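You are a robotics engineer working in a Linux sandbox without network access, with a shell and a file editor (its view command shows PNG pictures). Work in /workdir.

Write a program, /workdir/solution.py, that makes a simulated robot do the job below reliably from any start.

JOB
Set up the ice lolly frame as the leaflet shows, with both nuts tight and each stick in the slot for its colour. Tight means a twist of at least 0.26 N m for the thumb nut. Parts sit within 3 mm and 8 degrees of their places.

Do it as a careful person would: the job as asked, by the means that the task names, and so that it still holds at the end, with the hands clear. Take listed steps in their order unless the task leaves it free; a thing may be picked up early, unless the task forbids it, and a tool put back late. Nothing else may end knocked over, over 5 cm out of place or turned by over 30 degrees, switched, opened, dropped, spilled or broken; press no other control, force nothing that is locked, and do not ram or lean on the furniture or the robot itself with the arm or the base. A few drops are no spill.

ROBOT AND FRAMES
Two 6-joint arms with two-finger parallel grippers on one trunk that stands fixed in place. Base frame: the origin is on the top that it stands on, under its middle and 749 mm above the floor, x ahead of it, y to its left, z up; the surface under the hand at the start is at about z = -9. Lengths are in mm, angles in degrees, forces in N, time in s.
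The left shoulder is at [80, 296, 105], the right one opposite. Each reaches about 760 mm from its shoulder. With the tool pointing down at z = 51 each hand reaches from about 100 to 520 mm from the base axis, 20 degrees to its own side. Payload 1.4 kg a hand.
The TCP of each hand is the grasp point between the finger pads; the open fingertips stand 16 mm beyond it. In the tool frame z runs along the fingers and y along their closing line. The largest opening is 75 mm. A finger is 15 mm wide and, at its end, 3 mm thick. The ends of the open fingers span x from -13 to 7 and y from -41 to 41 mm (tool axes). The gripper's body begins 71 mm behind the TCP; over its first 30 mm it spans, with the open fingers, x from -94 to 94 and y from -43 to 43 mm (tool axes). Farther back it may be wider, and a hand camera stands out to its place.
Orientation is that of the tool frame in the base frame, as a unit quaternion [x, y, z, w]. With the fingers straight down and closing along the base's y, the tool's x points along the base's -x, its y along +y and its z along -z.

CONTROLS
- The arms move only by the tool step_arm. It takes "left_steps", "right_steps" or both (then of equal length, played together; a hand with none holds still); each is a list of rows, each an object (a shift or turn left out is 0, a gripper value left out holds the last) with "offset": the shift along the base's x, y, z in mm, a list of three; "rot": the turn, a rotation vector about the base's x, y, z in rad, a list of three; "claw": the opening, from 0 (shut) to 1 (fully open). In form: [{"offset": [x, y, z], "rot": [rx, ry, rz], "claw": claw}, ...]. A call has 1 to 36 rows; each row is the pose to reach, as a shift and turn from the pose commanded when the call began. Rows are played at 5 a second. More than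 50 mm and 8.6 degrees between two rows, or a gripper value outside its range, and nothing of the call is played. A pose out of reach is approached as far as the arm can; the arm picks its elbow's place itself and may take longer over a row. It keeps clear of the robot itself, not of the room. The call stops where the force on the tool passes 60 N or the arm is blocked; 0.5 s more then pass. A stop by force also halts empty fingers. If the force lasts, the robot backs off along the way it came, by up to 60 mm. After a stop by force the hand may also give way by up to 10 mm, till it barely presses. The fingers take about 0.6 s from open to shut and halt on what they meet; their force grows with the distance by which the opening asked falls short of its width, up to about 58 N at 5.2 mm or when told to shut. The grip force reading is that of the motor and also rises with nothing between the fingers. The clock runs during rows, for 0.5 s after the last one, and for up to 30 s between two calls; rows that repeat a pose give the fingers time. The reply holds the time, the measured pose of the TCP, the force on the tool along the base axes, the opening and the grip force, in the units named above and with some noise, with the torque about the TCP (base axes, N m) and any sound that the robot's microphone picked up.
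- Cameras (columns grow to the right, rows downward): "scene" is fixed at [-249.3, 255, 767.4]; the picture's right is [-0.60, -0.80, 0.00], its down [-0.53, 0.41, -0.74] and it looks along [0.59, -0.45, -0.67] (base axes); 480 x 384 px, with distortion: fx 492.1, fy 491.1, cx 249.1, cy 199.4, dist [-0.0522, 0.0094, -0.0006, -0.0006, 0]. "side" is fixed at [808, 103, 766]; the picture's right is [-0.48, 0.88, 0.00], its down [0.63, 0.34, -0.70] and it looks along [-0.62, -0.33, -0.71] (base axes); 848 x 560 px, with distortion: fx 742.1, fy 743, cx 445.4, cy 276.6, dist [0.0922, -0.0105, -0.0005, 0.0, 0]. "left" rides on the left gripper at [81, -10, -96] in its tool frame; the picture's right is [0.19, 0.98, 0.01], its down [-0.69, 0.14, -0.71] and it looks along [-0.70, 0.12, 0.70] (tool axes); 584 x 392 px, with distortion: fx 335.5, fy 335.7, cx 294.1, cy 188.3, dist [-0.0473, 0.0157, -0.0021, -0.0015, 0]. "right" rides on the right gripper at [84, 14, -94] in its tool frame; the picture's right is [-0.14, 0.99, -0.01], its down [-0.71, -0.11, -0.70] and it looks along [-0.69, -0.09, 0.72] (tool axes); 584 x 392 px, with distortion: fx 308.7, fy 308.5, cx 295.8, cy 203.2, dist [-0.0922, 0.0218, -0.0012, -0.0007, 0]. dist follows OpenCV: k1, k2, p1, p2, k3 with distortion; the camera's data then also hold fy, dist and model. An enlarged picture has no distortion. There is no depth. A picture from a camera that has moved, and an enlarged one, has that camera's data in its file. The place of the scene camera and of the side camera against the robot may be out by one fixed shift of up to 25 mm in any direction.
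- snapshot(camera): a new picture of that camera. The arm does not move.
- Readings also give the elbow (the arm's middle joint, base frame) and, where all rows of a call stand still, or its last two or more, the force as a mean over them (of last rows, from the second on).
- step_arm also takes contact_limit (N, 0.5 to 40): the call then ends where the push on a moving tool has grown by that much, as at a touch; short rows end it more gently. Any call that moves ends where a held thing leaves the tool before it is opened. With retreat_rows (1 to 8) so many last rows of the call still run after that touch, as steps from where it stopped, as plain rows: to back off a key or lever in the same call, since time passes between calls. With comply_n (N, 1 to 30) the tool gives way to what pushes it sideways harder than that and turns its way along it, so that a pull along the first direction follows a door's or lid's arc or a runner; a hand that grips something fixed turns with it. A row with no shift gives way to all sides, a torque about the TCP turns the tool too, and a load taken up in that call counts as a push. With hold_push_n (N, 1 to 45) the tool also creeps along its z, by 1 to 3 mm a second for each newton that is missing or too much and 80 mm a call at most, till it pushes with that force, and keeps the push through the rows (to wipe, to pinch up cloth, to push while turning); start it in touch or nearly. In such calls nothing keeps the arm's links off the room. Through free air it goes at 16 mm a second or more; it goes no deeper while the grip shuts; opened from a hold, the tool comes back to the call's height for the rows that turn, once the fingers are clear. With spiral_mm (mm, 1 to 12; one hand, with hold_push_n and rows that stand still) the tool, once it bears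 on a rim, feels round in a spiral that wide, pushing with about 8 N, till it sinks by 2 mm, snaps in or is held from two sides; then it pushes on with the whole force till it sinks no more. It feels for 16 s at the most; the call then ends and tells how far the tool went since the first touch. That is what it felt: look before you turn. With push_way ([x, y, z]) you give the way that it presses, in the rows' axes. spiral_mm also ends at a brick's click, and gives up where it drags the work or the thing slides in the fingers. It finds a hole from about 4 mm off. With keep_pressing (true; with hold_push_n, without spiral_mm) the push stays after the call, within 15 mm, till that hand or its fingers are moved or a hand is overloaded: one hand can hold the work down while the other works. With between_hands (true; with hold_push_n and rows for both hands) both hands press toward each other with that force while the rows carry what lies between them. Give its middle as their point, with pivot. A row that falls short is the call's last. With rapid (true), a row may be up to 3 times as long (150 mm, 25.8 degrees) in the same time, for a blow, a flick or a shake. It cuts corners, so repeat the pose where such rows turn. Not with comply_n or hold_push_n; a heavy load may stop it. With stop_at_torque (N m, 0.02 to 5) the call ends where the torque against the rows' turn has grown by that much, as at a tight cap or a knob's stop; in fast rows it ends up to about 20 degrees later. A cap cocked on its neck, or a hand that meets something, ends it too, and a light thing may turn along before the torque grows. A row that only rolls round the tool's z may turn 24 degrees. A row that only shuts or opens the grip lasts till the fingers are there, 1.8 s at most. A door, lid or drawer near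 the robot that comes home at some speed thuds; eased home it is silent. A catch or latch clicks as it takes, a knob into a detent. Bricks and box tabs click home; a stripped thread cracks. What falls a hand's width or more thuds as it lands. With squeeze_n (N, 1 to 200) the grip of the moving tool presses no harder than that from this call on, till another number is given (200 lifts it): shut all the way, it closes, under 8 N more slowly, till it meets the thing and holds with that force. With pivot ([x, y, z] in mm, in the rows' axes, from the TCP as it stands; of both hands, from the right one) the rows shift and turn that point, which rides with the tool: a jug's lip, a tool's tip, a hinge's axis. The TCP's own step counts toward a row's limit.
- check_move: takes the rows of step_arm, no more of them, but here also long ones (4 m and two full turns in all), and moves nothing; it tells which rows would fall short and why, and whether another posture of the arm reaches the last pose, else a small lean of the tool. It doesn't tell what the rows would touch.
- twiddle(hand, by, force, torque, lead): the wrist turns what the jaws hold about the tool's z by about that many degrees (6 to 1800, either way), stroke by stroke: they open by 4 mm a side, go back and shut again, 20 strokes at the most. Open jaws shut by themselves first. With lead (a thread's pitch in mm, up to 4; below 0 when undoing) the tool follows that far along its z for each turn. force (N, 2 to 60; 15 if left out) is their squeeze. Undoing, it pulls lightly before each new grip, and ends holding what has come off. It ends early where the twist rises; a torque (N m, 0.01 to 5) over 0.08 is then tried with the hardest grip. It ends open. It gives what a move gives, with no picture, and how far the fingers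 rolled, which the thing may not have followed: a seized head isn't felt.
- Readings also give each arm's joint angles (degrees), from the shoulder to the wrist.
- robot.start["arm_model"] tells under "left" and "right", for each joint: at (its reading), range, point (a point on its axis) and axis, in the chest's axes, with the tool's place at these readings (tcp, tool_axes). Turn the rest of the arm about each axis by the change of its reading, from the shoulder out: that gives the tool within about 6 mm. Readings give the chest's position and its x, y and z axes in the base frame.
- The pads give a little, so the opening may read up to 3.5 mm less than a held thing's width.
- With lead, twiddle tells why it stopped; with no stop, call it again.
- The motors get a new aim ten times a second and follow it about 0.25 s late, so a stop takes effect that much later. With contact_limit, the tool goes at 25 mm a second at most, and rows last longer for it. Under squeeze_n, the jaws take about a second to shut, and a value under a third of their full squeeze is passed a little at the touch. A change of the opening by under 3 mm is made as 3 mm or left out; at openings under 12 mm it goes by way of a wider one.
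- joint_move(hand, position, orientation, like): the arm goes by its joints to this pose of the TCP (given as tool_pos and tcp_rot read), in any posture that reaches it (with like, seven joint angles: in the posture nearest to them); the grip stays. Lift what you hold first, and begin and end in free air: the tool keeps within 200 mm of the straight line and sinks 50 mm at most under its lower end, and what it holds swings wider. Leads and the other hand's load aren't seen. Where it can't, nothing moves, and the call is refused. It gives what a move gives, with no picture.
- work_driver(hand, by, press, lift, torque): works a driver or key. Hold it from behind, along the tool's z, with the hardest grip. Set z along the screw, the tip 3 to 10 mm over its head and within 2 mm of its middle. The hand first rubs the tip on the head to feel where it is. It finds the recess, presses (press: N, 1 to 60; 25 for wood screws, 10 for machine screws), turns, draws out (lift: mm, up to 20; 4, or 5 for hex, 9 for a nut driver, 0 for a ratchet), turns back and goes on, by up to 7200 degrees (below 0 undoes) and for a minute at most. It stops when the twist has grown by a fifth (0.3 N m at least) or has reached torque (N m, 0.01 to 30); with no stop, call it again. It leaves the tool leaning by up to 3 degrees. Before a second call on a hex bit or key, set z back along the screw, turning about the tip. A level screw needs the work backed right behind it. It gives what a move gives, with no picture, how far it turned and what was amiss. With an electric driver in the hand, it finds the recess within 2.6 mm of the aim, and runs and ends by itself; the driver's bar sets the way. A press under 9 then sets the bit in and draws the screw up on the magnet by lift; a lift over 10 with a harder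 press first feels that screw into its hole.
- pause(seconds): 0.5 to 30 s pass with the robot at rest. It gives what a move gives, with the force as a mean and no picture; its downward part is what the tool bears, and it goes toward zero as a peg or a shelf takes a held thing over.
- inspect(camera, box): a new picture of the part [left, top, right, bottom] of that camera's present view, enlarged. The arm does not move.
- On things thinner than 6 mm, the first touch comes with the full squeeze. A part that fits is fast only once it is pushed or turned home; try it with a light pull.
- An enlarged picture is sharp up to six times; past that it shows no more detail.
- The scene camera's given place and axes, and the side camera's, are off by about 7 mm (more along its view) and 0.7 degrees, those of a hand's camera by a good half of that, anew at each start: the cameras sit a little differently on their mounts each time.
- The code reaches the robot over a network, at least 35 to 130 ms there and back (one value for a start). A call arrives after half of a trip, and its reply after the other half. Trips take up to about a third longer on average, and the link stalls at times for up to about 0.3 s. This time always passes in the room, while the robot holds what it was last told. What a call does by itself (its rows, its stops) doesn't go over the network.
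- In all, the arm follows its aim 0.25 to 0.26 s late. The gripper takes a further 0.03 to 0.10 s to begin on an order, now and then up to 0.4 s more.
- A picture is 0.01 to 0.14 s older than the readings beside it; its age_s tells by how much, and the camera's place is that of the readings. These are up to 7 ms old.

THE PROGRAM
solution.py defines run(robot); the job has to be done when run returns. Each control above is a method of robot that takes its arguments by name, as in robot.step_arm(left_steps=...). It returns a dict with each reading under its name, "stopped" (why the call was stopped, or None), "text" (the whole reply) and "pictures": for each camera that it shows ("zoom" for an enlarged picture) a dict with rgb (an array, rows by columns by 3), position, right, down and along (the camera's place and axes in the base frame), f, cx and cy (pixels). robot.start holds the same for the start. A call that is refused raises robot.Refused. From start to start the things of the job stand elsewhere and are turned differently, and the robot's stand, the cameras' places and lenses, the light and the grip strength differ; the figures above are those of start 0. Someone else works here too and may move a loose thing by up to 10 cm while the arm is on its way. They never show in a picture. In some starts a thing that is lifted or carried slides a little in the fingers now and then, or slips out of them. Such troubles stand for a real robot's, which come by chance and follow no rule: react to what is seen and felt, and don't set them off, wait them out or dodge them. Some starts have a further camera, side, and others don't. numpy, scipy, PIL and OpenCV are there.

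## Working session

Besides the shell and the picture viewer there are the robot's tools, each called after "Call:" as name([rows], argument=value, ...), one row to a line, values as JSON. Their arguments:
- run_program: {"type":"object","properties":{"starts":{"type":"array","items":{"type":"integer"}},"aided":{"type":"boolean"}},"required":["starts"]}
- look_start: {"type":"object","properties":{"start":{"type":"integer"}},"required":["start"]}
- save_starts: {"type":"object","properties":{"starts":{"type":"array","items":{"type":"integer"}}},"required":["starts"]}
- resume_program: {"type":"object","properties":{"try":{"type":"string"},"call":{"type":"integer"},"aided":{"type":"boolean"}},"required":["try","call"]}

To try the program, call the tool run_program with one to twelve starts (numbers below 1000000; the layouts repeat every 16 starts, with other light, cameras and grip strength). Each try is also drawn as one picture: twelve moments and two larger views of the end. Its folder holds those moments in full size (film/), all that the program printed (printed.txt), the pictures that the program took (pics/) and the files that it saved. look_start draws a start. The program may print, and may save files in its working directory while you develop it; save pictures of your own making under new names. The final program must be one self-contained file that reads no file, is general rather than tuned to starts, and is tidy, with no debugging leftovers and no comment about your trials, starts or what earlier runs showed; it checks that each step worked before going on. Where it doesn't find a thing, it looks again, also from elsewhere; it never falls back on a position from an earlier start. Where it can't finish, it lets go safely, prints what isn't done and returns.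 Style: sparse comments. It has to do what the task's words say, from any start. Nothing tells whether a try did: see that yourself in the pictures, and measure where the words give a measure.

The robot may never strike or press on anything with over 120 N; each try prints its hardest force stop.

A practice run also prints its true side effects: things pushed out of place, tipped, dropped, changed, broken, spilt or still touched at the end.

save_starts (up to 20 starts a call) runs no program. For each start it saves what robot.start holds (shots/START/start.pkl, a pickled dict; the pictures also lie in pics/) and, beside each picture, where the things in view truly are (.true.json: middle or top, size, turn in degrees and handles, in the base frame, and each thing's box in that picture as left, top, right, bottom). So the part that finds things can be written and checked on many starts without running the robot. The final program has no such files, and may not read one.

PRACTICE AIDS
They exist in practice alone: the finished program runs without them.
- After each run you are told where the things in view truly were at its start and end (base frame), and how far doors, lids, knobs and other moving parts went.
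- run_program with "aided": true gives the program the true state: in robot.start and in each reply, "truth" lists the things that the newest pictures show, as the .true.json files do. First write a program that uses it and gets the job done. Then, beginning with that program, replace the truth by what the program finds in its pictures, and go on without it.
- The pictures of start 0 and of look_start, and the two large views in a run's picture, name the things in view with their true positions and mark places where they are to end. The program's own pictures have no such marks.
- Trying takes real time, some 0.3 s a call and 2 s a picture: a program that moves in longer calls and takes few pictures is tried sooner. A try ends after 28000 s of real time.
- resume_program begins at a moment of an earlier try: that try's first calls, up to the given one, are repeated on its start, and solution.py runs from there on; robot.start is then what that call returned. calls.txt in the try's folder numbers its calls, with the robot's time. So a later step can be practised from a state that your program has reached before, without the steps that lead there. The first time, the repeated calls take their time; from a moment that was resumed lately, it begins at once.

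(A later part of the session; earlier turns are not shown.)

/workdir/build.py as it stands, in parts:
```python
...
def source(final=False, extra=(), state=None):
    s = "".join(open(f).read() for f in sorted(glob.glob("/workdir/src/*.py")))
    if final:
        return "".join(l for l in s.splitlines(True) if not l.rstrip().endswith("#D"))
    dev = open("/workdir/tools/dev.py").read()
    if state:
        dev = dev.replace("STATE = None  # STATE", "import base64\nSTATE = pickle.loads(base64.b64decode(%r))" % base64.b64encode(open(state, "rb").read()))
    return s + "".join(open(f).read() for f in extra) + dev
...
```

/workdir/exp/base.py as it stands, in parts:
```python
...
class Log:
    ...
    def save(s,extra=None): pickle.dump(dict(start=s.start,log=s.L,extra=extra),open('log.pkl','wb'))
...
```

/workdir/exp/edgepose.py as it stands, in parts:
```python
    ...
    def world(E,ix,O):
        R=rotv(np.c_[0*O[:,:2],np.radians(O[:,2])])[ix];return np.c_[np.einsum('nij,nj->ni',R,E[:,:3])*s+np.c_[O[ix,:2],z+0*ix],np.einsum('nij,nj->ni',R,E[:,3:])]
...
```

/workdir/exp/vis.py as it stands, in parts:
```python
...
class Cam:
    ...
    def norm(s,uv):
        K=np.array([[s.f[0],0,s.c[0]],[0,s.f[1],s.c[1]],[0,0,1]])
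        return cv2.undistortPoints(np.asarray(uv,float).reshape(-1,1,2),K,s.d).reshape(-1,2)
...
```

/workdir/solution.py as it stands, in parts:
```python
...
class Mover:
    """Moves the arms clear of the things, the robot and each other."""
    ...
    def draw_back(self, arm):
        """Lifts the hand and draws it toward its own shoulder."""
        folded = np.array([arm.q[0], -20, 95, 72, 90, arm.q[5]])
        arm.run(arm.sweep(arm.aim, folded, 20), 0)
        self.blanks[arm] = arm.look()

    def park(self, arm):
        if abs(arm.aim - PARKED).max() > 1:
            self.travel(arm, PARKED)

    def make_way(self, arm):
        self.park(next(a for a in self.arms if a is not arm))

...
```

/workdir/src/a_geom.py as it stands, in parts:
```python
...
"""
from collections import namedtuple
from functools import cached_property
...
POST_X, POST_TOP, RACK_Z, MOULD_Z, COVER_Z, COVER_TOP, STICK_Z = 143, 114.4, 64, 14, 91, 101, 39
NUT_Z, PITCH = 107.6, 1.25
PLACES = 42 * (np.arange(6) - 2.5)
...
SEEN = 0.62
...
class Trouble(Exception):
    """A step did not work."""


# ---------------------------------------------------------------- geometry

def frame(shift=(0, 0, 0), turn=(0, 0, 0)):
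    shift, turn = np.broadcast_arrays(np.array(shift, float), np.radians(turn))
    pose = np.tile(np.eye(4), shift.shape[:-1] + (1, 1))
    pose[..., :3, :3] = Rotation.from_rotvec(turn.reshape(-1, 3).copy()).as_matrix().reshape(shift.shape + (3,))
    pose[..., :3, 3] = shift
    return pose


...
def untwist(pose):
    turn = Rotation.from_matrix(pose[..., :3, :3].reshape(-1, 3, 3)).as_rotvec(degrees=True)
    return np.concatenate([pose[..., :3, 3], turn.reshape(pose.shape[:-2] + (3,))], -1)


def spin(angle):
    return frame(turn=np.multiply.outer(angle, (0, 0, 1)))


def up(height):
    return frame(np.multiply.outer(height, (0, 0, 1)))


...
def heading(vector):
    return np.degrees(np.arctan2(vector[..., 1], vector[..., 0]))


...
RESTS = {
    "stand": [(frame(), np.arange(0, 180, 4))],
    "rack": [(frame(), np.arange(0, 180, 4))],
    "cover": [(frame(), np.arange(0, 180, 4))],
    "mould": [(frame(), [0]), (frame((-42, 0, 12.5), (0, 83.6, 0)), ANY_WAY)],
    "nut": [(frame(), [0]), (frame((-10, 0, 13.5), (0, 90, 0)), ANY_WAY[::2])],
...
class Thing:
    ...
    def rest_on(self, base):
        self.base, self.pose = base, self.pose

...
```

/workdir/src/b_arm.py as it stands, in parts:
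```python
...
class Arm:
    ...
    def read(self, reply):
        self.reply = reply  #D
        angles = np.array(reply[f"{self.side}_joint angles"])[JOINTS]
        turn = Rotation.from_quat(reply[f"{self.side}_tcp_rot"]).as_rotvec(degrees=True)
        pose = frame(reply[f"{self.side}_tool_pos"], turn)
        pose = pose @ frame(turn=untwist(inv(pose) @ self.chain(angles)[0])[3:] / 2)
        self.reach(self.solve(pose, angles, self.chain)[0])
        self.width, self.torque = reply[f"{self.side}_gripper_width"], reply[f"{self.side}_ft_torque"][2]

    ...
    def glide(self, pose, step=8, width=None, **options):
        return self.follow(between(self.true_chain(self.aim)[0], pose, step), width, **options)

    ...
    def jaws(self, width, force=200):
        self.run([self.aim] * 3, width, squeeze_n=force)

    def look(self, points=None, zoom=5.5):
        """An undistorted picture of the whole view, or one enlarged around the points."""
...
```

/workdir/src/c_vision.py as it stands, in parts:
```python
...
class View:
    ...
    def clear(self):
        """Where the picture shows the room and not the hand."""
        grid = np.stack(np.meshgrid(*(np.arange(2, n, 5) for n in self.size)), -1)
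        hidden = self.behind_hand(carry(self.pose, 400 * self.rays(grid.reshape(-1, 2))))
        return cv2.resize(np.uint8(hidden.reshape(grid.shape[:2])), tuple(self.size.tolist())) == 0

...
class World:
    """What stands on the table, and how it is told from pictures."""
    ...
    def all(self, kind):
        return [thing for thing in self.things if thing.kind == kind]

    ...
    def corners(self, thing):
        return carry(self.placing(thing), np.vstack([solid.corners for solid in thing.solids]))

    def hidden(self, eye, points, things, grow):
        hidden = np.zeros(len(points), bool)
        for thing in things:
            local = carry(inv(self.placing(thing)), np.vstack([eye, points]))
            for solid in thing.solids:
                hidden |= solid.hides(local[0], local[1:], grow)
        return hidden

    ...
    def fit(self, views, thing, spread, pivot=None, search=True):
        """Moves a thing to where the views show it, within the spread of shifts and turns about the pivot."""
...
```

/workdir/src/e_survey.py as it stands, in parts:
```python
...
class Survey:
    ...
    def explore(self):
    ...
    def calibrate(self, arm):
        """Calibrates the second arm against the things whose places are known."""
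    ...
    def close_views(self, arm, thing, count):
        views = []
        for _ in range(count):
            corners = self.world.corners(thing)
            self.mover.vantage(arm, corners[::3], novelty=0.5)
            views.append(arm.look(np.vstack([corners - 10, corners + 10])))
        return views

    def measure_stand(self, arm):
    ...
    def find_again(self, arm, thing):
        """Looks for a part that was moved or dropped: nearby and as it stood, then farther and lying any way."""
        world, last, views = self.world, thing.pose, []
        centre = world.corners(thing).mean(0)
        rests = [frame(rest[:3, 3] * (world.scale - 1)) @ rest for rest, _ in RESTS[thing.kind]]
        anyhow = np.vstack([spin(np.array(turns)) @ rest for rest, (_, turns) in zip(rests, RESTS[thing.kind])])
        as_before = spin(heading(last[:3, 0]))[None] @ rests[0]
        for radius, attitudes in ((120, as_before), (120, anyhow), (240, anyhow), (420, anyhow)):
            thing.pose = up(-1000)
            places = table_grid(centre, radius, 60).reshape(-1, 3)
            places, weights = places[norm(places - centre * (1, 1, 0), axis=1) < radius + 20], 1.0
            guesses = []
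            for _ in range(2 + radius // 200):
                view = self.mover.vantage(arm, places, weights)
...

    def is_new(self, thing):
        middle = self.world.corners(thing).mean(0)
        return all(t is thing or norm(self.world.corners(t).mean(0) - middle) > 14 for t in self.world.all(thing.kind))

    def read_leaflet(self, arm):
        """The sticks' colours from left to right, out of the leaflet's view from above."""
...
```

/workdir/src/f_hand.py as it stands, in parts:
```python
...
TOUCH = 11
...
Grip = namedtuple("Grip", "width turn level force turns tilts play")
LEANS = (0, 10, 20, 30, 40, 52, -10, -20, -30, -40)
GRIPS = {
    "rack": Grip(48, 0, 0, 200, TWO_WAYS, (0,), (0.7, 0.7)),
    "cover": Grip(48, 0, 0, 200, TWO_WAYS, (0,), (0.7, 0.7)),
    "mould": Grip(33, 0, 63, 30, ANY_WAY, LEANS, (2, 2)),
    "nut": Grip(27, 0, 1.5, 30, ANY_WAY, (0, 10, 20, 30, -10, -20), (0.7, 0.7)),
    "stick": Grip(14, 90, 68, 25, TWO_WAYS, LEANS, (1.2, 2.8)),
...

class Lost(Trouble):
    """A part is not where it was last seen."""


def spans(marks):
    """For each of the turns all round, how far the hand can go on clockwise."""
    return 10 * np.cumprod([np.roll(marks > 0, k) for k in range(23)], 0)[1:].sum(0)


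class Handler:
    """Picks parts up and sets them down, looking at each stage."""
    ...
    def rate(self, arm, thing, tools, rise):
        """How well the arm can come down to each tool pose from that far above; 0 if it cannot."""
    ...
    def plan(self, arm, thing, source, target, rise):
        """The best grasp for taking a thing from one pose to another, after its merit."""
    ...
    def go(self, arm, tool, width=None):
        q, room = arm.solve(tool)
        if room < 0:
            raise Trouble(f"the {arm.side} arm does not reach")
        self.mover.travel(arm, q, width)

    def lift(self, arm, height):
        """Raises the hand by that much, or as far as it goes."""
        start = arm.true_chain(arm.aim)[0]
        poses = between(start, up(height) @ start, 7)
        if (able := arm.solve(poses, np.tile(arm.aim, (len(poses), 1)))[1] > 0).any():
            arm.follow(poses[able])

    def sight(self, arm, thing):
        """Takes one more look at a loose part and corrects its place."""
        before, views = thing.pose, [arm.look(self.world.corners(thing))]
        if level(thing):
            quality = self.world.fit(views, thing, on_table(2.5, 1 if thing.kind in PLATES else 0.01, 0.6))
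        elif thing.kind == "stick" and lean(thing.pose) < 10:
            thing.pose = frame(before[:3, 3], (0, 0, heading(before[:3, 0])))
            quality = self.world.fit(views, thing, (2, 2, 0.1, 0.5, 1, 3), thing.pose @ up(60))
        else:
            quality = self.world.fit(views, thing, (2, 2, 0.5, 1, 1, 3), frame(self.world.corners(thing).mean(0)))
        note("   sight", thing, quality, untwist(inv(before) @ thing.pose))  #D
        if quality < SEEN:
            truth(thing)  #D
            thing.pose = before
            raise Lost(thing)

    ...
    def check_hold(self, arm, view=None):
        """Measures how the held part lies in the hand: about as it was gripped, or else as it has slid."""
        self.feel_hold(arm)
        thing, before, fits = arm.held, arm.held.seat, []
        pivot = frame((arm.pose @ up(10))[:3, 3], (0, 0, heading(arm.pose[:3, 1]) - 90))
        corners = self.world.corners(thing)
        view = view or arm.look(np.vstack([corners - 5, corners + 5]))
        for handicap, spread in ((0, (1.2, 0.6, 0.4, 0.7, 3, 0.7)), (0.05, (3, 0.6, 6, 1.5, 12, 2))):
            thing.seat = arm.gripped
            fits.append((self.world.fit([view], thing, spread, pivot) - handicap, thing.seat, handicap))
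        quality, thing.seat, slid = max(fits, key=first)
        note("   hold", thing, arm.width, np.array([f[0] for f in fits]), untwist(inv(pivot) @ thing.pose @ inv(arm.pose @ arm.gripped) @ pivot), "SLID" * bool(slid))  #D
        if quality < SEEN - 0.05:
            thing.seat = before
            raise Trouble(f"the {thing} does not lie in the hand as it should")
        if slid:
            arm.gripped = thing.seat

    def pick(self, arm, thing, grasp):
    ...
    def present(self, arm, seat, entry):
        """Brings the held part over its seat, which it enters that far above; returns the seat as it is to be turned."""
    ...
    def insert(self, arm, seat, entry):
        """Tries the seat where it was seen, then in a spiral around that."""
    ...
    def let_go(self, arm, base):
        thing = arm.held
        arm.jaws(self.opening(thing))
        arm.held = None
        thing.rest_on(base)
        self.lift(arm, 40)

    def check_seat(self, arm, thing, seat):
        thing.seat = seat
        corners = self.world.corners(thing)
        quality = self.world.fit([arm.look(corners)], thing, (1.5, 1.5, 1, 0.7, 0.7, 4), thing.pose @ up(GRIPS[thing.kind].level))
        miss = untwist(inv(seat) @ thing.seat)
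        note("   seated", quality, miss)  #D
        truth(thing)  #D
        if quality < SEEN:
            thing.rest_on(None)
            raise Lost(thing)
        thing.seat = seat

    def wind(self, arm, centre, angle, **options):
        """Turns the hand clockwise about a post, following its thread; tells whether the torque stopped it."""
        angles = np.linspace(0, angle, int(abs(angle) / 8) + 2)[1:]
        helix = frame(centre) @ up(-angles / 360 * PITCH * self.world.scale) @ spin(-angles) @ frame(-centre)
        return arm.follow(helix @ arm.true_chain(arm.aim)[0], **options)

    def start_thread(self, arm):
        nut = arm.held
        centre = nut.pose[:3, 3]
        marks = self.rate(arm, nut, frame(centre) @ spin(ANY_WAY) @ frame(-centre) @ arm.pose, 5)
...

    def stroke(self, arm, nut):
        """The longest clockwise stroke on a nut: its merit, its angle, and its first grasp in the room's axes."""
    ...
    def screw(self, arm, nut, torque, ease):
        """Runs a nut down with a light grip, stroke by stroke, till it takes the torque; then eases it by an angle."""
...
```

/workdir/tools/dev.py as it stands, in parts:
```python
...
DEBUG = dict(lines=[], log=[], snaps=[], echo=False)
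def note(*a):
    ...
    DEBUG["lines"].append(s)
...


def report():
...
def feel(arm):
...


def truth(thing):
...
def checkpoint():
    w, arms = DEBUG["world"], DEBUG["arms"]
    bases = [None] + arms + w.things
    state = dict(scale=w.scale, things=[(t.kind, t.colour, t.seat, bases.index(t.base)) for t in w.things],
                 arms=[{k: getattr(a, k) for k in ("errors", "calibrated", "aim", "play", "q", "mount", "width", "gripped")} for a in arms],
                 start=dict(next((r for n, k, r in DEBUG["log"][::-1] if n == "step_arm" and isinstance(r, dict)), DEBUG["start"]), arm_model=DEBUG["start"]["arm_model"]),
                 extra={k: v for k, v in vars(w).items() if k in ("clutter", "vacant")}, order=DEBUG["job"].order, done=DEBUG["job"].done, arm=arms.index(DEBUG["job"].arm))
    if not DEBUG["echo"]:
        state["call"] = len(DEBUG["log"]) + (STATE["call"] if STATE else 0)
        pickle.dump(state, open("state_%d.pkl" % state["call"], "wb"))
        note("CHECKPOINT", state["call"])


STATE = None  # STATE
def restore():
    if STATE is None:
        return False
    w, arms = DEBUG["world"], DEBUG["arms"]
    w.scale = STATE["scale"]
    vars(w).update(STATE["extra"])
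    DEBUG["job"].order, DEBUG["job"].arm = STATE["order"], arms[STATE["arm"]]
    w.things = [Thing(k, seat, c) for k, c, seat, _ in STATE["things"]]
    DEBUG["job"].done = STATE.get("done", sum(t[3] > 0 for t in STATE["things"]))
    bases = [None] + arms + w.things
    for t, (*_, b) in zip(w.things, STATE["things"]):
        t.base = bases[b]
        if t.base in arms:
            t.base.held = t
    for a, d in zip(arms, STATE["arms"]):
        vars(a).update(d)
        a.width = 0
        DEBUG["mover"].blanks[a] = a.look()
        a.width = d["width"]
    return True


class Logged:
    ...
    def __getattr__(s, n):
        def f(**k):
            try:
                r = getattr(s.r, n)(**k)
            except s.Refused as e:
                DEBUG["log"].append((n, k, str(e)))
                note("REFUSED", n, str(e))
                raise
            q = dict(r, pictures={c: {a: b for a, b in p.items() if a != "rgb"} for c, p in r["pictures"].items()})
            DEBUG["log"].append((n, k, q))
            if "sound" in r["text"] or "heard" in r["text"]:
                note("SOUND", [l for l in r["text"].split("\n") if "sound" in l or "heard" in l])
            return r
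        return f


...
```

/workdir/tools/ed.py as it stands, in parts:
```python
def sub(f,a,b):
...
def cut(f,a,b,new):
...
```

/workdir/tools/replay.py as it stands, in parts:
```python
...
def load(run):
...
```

```bash
cd /workdir && export OMP_NUM_THREADS=1 && grep -h "at leaflet\|at stand\|^[0-9]* scale" runs/009*/notes.txt | cut -c1-90; sed -n 1,200p src/g_job.py | head -5; python3 - <<'E'
from PIL import Image
import glob
print(glob.glob('/workdir/shots/8/pics/*.png'),glob.glob('/workdir/shots/24/pics/*.png'))
import json
for n in (8,):
    im=Image.open(f'/workdir/shots/{n}/pics/000_scene.png'); b=[t['box'] for t in json.load(open(f'/workdir/shots/{n}/pics/000_scene.true.json'))['things'] if 'cover' in t['name']][0]
    im.crop((b[0]-40,b[1]-40,b[2]+40,b[3]+40)).resize((800,600),Image.LANCZOS).save('/tmp/a.png')
E
```

```text
46 scale 0.9655 301.23
46   at leaflet [ 490.09 -245.86   -0.     -0.      0.    -88.03]
46   at stand [ 344.49 -219.98    0.     -0.      0.    -89.27]
59 scale 0.9658 301.33
59   at leaflet [ 482.8  -295.69    0.      0.     -0.    -87.76]
59   at stand [ 336.26 -178.95    0.      0.     -0.    -87.9 ]
44 scale 1.0384 324.00
44   at leaflet [ 491.15 -159.56    0.     -0.     -0.    -84.32]
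44   at stand [ 346.24 -180.48   -0.      0.     -0.    -84.7 ]


# ---------------------------------------------------------------- the job

Step = namedtuple("Step", "kind colour x z entry")
['/workdir/shots/8/pics/000_scene.png', '/workdir/shots/8/pics/000_left.png', '/workdir/shots/8/pics/000_right.png', '/workdir/shots/8/pics/000_side.png'] ['/workdir/shots/24/pics/000_scene.png', '/workdir/shots/24/pics/000_left.png', '/workdir/shots/24/pics/000_right.png', '/workdir/shots/24/pics/000_side.png']
```

View /tmp/a.png

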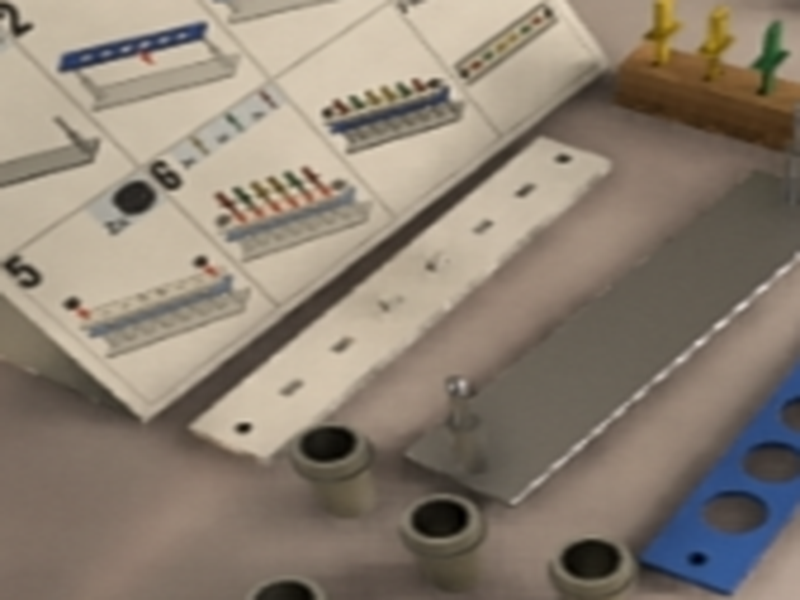

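```bash
cd /workdir && export OMP_NUM_THREADS=1 && cat > src/g_job.py <<'E'


# ---------------------------------------------------------------- the job

# A part, its seat on the stand, and the height at which it enters that seat.
Step = namedtuple("Step", "kind colour x z entry")
Turn = namedtuple("Turn", "side torque ease")
# Torques in N m as read, with the wrist's own friction. The nut that gets down first tips the cover over the outer
# mould, so it is eased again and the two are tightened by turns.
TURNS = [Turn("right", 0.19, 135), Turn("left", 0.4, 0), Turn("right", 0.52, 0), Turn("left", 0.52, 0)]


def steps(colours):
    return [Step("rack", None, 0, RACK_Z, POST_TOP),
            *[Step("mould", None, x, MOULD_Z, RACK_Z + 10) for x in PLACES[::-1]],
            Step("cover", None, 0, COVER_Z, POST_TOP),
            *[Step("nut", None, x, NUT_Z, POST_TOP) for x in (-POST_X, POST_X)],
            *TURNS,
            *[Step("stick", colour, x, STICK_Z, COVER_TOP) for colour, x in zip(colours, PLACES)]]


class Job:
    def __init__(self, robot):
        self.world, self.arms = World(), [Arm(robot, side) for side in ("left", "right")]
        self.mover = Mover(self.world, self.arms)
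        self.survey, self.handler = Survey(self.world, self.mover), Handler(self.world, self.mover)
        self.arm, self.bench, self.todo = self.arms[0], None, steps([None] * 6)
        DEBUG.update(world=self.world, arms=self.arms, mover=self.mover, job=self)  #D

    def prepare(self):
        if restore():  #D
            return  #D
        for arm in self.arms:
            self.mover.draw_back(arm)
        self.arm = self.survey.explore()
        report()  #D
        self.todo = steps(self.survey.read_leaflet(self.arm))

    def use(self, arm):
        self.mover.make_way(arm)
        self.arm = arm
        if not arm.calibrated:
            self.survey.calibrate(arm)

    def favour(self, arm):
        return 1 if arm is self.arm else 0.15

    def seat(self, step):
        return frame(np.multiply((step.x, 0, step.z), self.world.scale))

    def benches(self, thing):
        """Poses in which a part can be laid where the rack lay."""
        spots = self.bench @ frame(np.outer((0, -110, 110), (1, 0, 0)))
        rest = self.world.rests(thing.kind)
        ways = [rest[0]] if thing.kind != "stick" else []
        if thing.kind in ("mould", "stick"):
            ways += list(spin(np.arange(0, 360, 45)) @ rest[thing.kind == "mould"])
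        return [spot @ way for spot in spots for way in ways]

    def fetch(self, step, target, rise):
        """Takes up the handiest loose part for a step, by way of the table if no single grasp will do."""
        handler = self.handler
        loose = [t for t in self.world.all(step.kind) if not t.base and t.colour == step.colour]
        for _ in range(3):
            options = []
            for thing, arm in product(loose, self.arms):
                merit, grasp = handler.plan(arm, thing, thing.pose, target, rise)
                options.append((merit * self.favour(arm) / (900 + norm(thing.pose[:3, 3] - arm.points[0])), arm, thing, grasp))
            note("STEP", step, [round(1200 * float(o[0]), 2) for o in options])  #D
            merit, arm, thing, grasp = max(options, key=first)
            if merit:
                self.use(arm)
                if step.kind == "cover":
                    self.survey.measure_stand(arm)
                if step.kind == "rack":
                    self.bench = frame(thing.pose[:3, 3] * (1, 1, 0), (0, 0, heading(thing.pose[:3, 0])))
                return handler.pick(arm, thing, grasp)
            self.relay(thing, target, rise)
        raise Trouble(f"the {step.kind} cannot be taken up")

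    def relay(self, thing, target, rise):
        options = [(0, None, None, None)]
        for pose in self.benches(thing) if self.bench is not None else ():
            onward = max(self.handler.plan(arm, thing, pose, target, rise)[0] * self.favour(arm) for arm in self.arms)
            for arm in self.arms if onward else ():
                merit, grasp = self.handler.plan(arm, thing, thing.pose, pose, 30)
                options.append((onward * merit * self.favour(arm), arm, grasp, pose))
        merit, arm, grasp, pose = max(options, key=first)
        if not merit:
            raise Trouble(f"the {thing} cannot be taken up where it lies")
        note("RELAY", merit, untwist(pose))  #D
        self.use(arm)
        self.handler.pick(arm, thing, grasp)
        self.handler.set_down(arm, [pose])

    def install(self, step):
        handler, stand = self.handler, self.world.all("stand")[0]
        seat, entry = self.seat(step), (step.entry - step.z) * self.world.scale
        if not self.arm.held:
            self.fetch(step, stand.pose @ seat, entry + 10)
        arm, thing = self.arm, self.arm.held
        seat = handler.present(arm, seat, entry)
        handler.insert(arm, seat, entry)
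        if step.kind == "nut":
            handler.start_thread(arm)
        handler.let_go(arm, stand)
        if not self.survey.is_seated([arm.look(self.world.corners(thing))], thing, seat):
            raise Lost(thing)

    def turn(self, step):
        nut = (min if step.side == "left" else max)(self.world.all("nut"), key=lambda t: t.seat[0, 3])
        self.use(max(self.arms, key=lambda arm: self.handler.stroke(arm, nut)[0] ** 2 * self.favour(arm)))
        self.handler.screw(self.arm, nut, step.torque, step.ease)
        if step is TURNS[-1]:
            self.survey.measure_stand(self.arm)

    def withdraw(self):
        arm = self.arm
        if not arm.held and arm.squeezing:
            arm.jaws(arm.width + 13)
        self.handler.lift(arm, 75 if arm.held else 45)

    def recover(self, step, trouble, attempt):
        """Backs away and finds out how things stand; tells whether the step is done after all."""
        arm, stand = self.arm, self.world.all("stand")[0]
        self.withdraw()
        missing = trouble.thing if isinstance(trouble, Lost) and trouble.thing is not stand else None
        if arm.held and (missing or attempt % 2):
            missing = arm.held
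            self.handler.set_down(arm, self.benches(missing))
        self.survey.measure_stand(arm)
        if missing and missing.kind == step.kind:
            last, missing.pose = missing.pose, stand.pose @ self.seat(step)
            if self.survey.is_seated(self.survey.close_views(arm, missing, 2), missing, self.seat(step)):
                return True
            missing.pose = last
            self.survey.find_again(arm, missing)
        return False

    def do(self, step):
        trouble = None
        checkpoint()  #D
        for attempt in range(8):
            try:
                if trouble and self.recover(step, trouble, attempt - 1):
                    return
                return self.turn(step) if step in TURNS else self.install(step)
            except Trouble as fresh:
                note("TROUBLE", type(fresh).__name__, fresh)  #D
                trouble = fresh
        raise trouble

    def leave(self):
        """Lays down what is held and takes the hands clear."""
        for arm in self.arms:
            try:
                if arm is self.arm and self.todo and arm.calibrated:
                    self.withdraw()
                if arm.held:
                    self.handler.set_down(arm, self.benches(arm.held))
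                self.mover.park(arm)
            except Trouble as trouble:
                print(f"The {arm.side} arm is not parked: {trouble}.")


def run(robot):
    job = Job(robot)
    try:
        job.prepare()
        while job.todo:
            job.do(job.todo[0])
            job.todo.pop(0)
        print("The frame is set up.")
    except (Trouble, robot.Refused) as trouble:
        note(traceback.format_exc())  #D
        left = Counter("tightening of the nuts" if step in TURNS else step.kind for step in job.todo if step not in TURNS[:-1])
        print(f"Stopped: {trouble}. Not done: {', '.join(f'{name} ({count})' for name, count in left.items())}.")
    job.leave()
E
python3 - <<'E'
import sys; sys.path.append('tools')
from ed import *
sub('a_geom.py','from collections import namedtuple','from collections import Counter, namedtuple')
sub('a_geom.py','''    """A step did not work."""
''','''    """A step did not work."""


class Lost(Trouble):
    def __init__(self, thing):
        super().__init__(f"the {thing} is not where it should be")
        self.thing = thing
''')
cut('f_hand.py','class Lost','def spans','')
sub('f_hand.py','raise Trouble(f"the {thing} does not lie in the hand as it should")','raise Lost(thing)')
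sub('f_hand.py','LEANS = (0, 10, 20, 30, 40, 52, -10, -20, -30, -40)','LEANS = (0, 10, 20, 30, 40, 52, 64, 84, -10, -20, -30, -40, -52, -64, -84)')
cut('f_hand.py','    def check_seat','    def wind','''    def set_down(self, arm, poses):
        """Lays the held part on the table in the handiest of the poses."""
        thing = arm.held
        poses = np.vstack([pose @ spin(GRIPS[thing.kind].turns) for pose in poses])
        marks = self.rate(arm, thing, poses @ inv(thing.seat), 30)
        if not marks.any():
            poses = frame(poses[:, :3, 3] * (1, 1, 0), np.outer(np.arange(len(poses)) * 37, (0, 0, 1)))
            marks = self.rate(arm, thing, poses @ inv(thing.seat), 30)
        tool = poses[marks.argmax()] @ inv(thing.seat)
        self.go(arm, up(30) @ tool)
        arm.glide(up(-1) @ tool, 3, contact_limit=TOUCH)
        note("   set down", untwist(thing.pose), feel(arm))  #D
        self.let_go(arm, None)

''')
sub('e_survey.py','    def is_new','''    def is_seated(self, views, thing, seat):
        """Tells whether the views show a part in its seat; if so, it counts as part of the stand."""
        stand = self.world.all("stand")[0]
        thing.rest_on(None)
        thing.pose = place = stand.pose @ seat
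        middle = self.world.corners(thing).mean(0)
        quality = self.world.fit(views, thing, (1.2, 1.2, 1, 0.7, 0.7, 3 * (thing.kind == "stick") + 0.3), frame(middle))
        miss = untwist(frame(-middle) @ thing.pose @ inv(place) @ frame(middle))
        note("   seated", quality, miss)  #D
        truth(thing)  #D
        thing.pose = place
        if seated := quality > SEEN and abs(miss[:3]).max() < 3 and norm(miss[3:]) < 8:
            thing.rest_on(stand)
        return seated

    def is_new''')
sub('c_vision.py','    def hidden(self','''    def rests(self, kind):
        return [frame(rest[:3, 3] * (self.scale - 1)) @ rest for rest, _ in RESTS[kind]]

    def hidden(self''')
sub('e_survey.py','        rests = [frame(rest[:3, 3] * (world.scale - 1)) @ rest for rest, _ in RESTS[thing.kind]]\n','        rests = world.rests(thing.kind)\n')
sub('e_survey.py','''        middle = self.world.corners(thing).mean(0)
        return all(''','''        """Tells whether a find lies in the open and is not a part that is known already."""
        middle = self.world.corners(thing).mean(0)
        if self.world.hidden(np.array([0, middle[1], 400]), middle[None], self.world.all("leaflet"), 0).any():
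            return False
        return all(''')
sub('b_arm.py','''        self.width, self.torque =''','''        self.squeezing = reply[f"{self.side}_grasp_force"] > 5 or reply[f"{self.side}_gripper_width"] < 3
        self.width, self.torque =''')
sub('tools/dev.py','order=DEBUG["job"].order, done=DEBUG["job"].done,','order=[s.colour for s in DEBUG["job"].todo[-6:]], left=len(DEBUG["job"].todo), bench=DEBUG["job"].bench,')
cut('tools/dev.py','    DEBUG["job"].order, DEBUG["job"].arm','    w.things =','''    job = DEBUG["job"]
    job.arm, job.bench = arms[STATE["arm"]], STATE.get("bench", frame((210, -185, 0), (0, 0, -80)))
    job.todo = steps(([None] * 6 + STATE["order"])[-6:])[-STATE.get("left", 20 - STATE.get("done", sum(t[3] > 0 for t in STATE["things"]))):]
''')
sub('tools/dev.py','    DEBUG["job"].done = STATE.get("done", sum(t[3] > 0 for t in STATE["things"]))\n','')
sub('tools/dev.py','''            if "sound" in r["text"] or "heard" in r["text"]:
                note("SOUND", [l for l in r["text"].split("\\n") if "sound" in l or "heard" in l])''','''            for l in r["text"].split("\\n"):
                if any(w in l for w in ("sound", "hear", "thud", "crack", "microphone", "click")):
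                    note("SOUND", l[:100])''')
E
python3 build.py && python3 -m pyflakes solution.py 2>&1 | head; python3 -c "
exec(open('solution.py').read()); print(len(steps([0]*6)))"
```

```text
python3.13: No module named pyflakes
20
```

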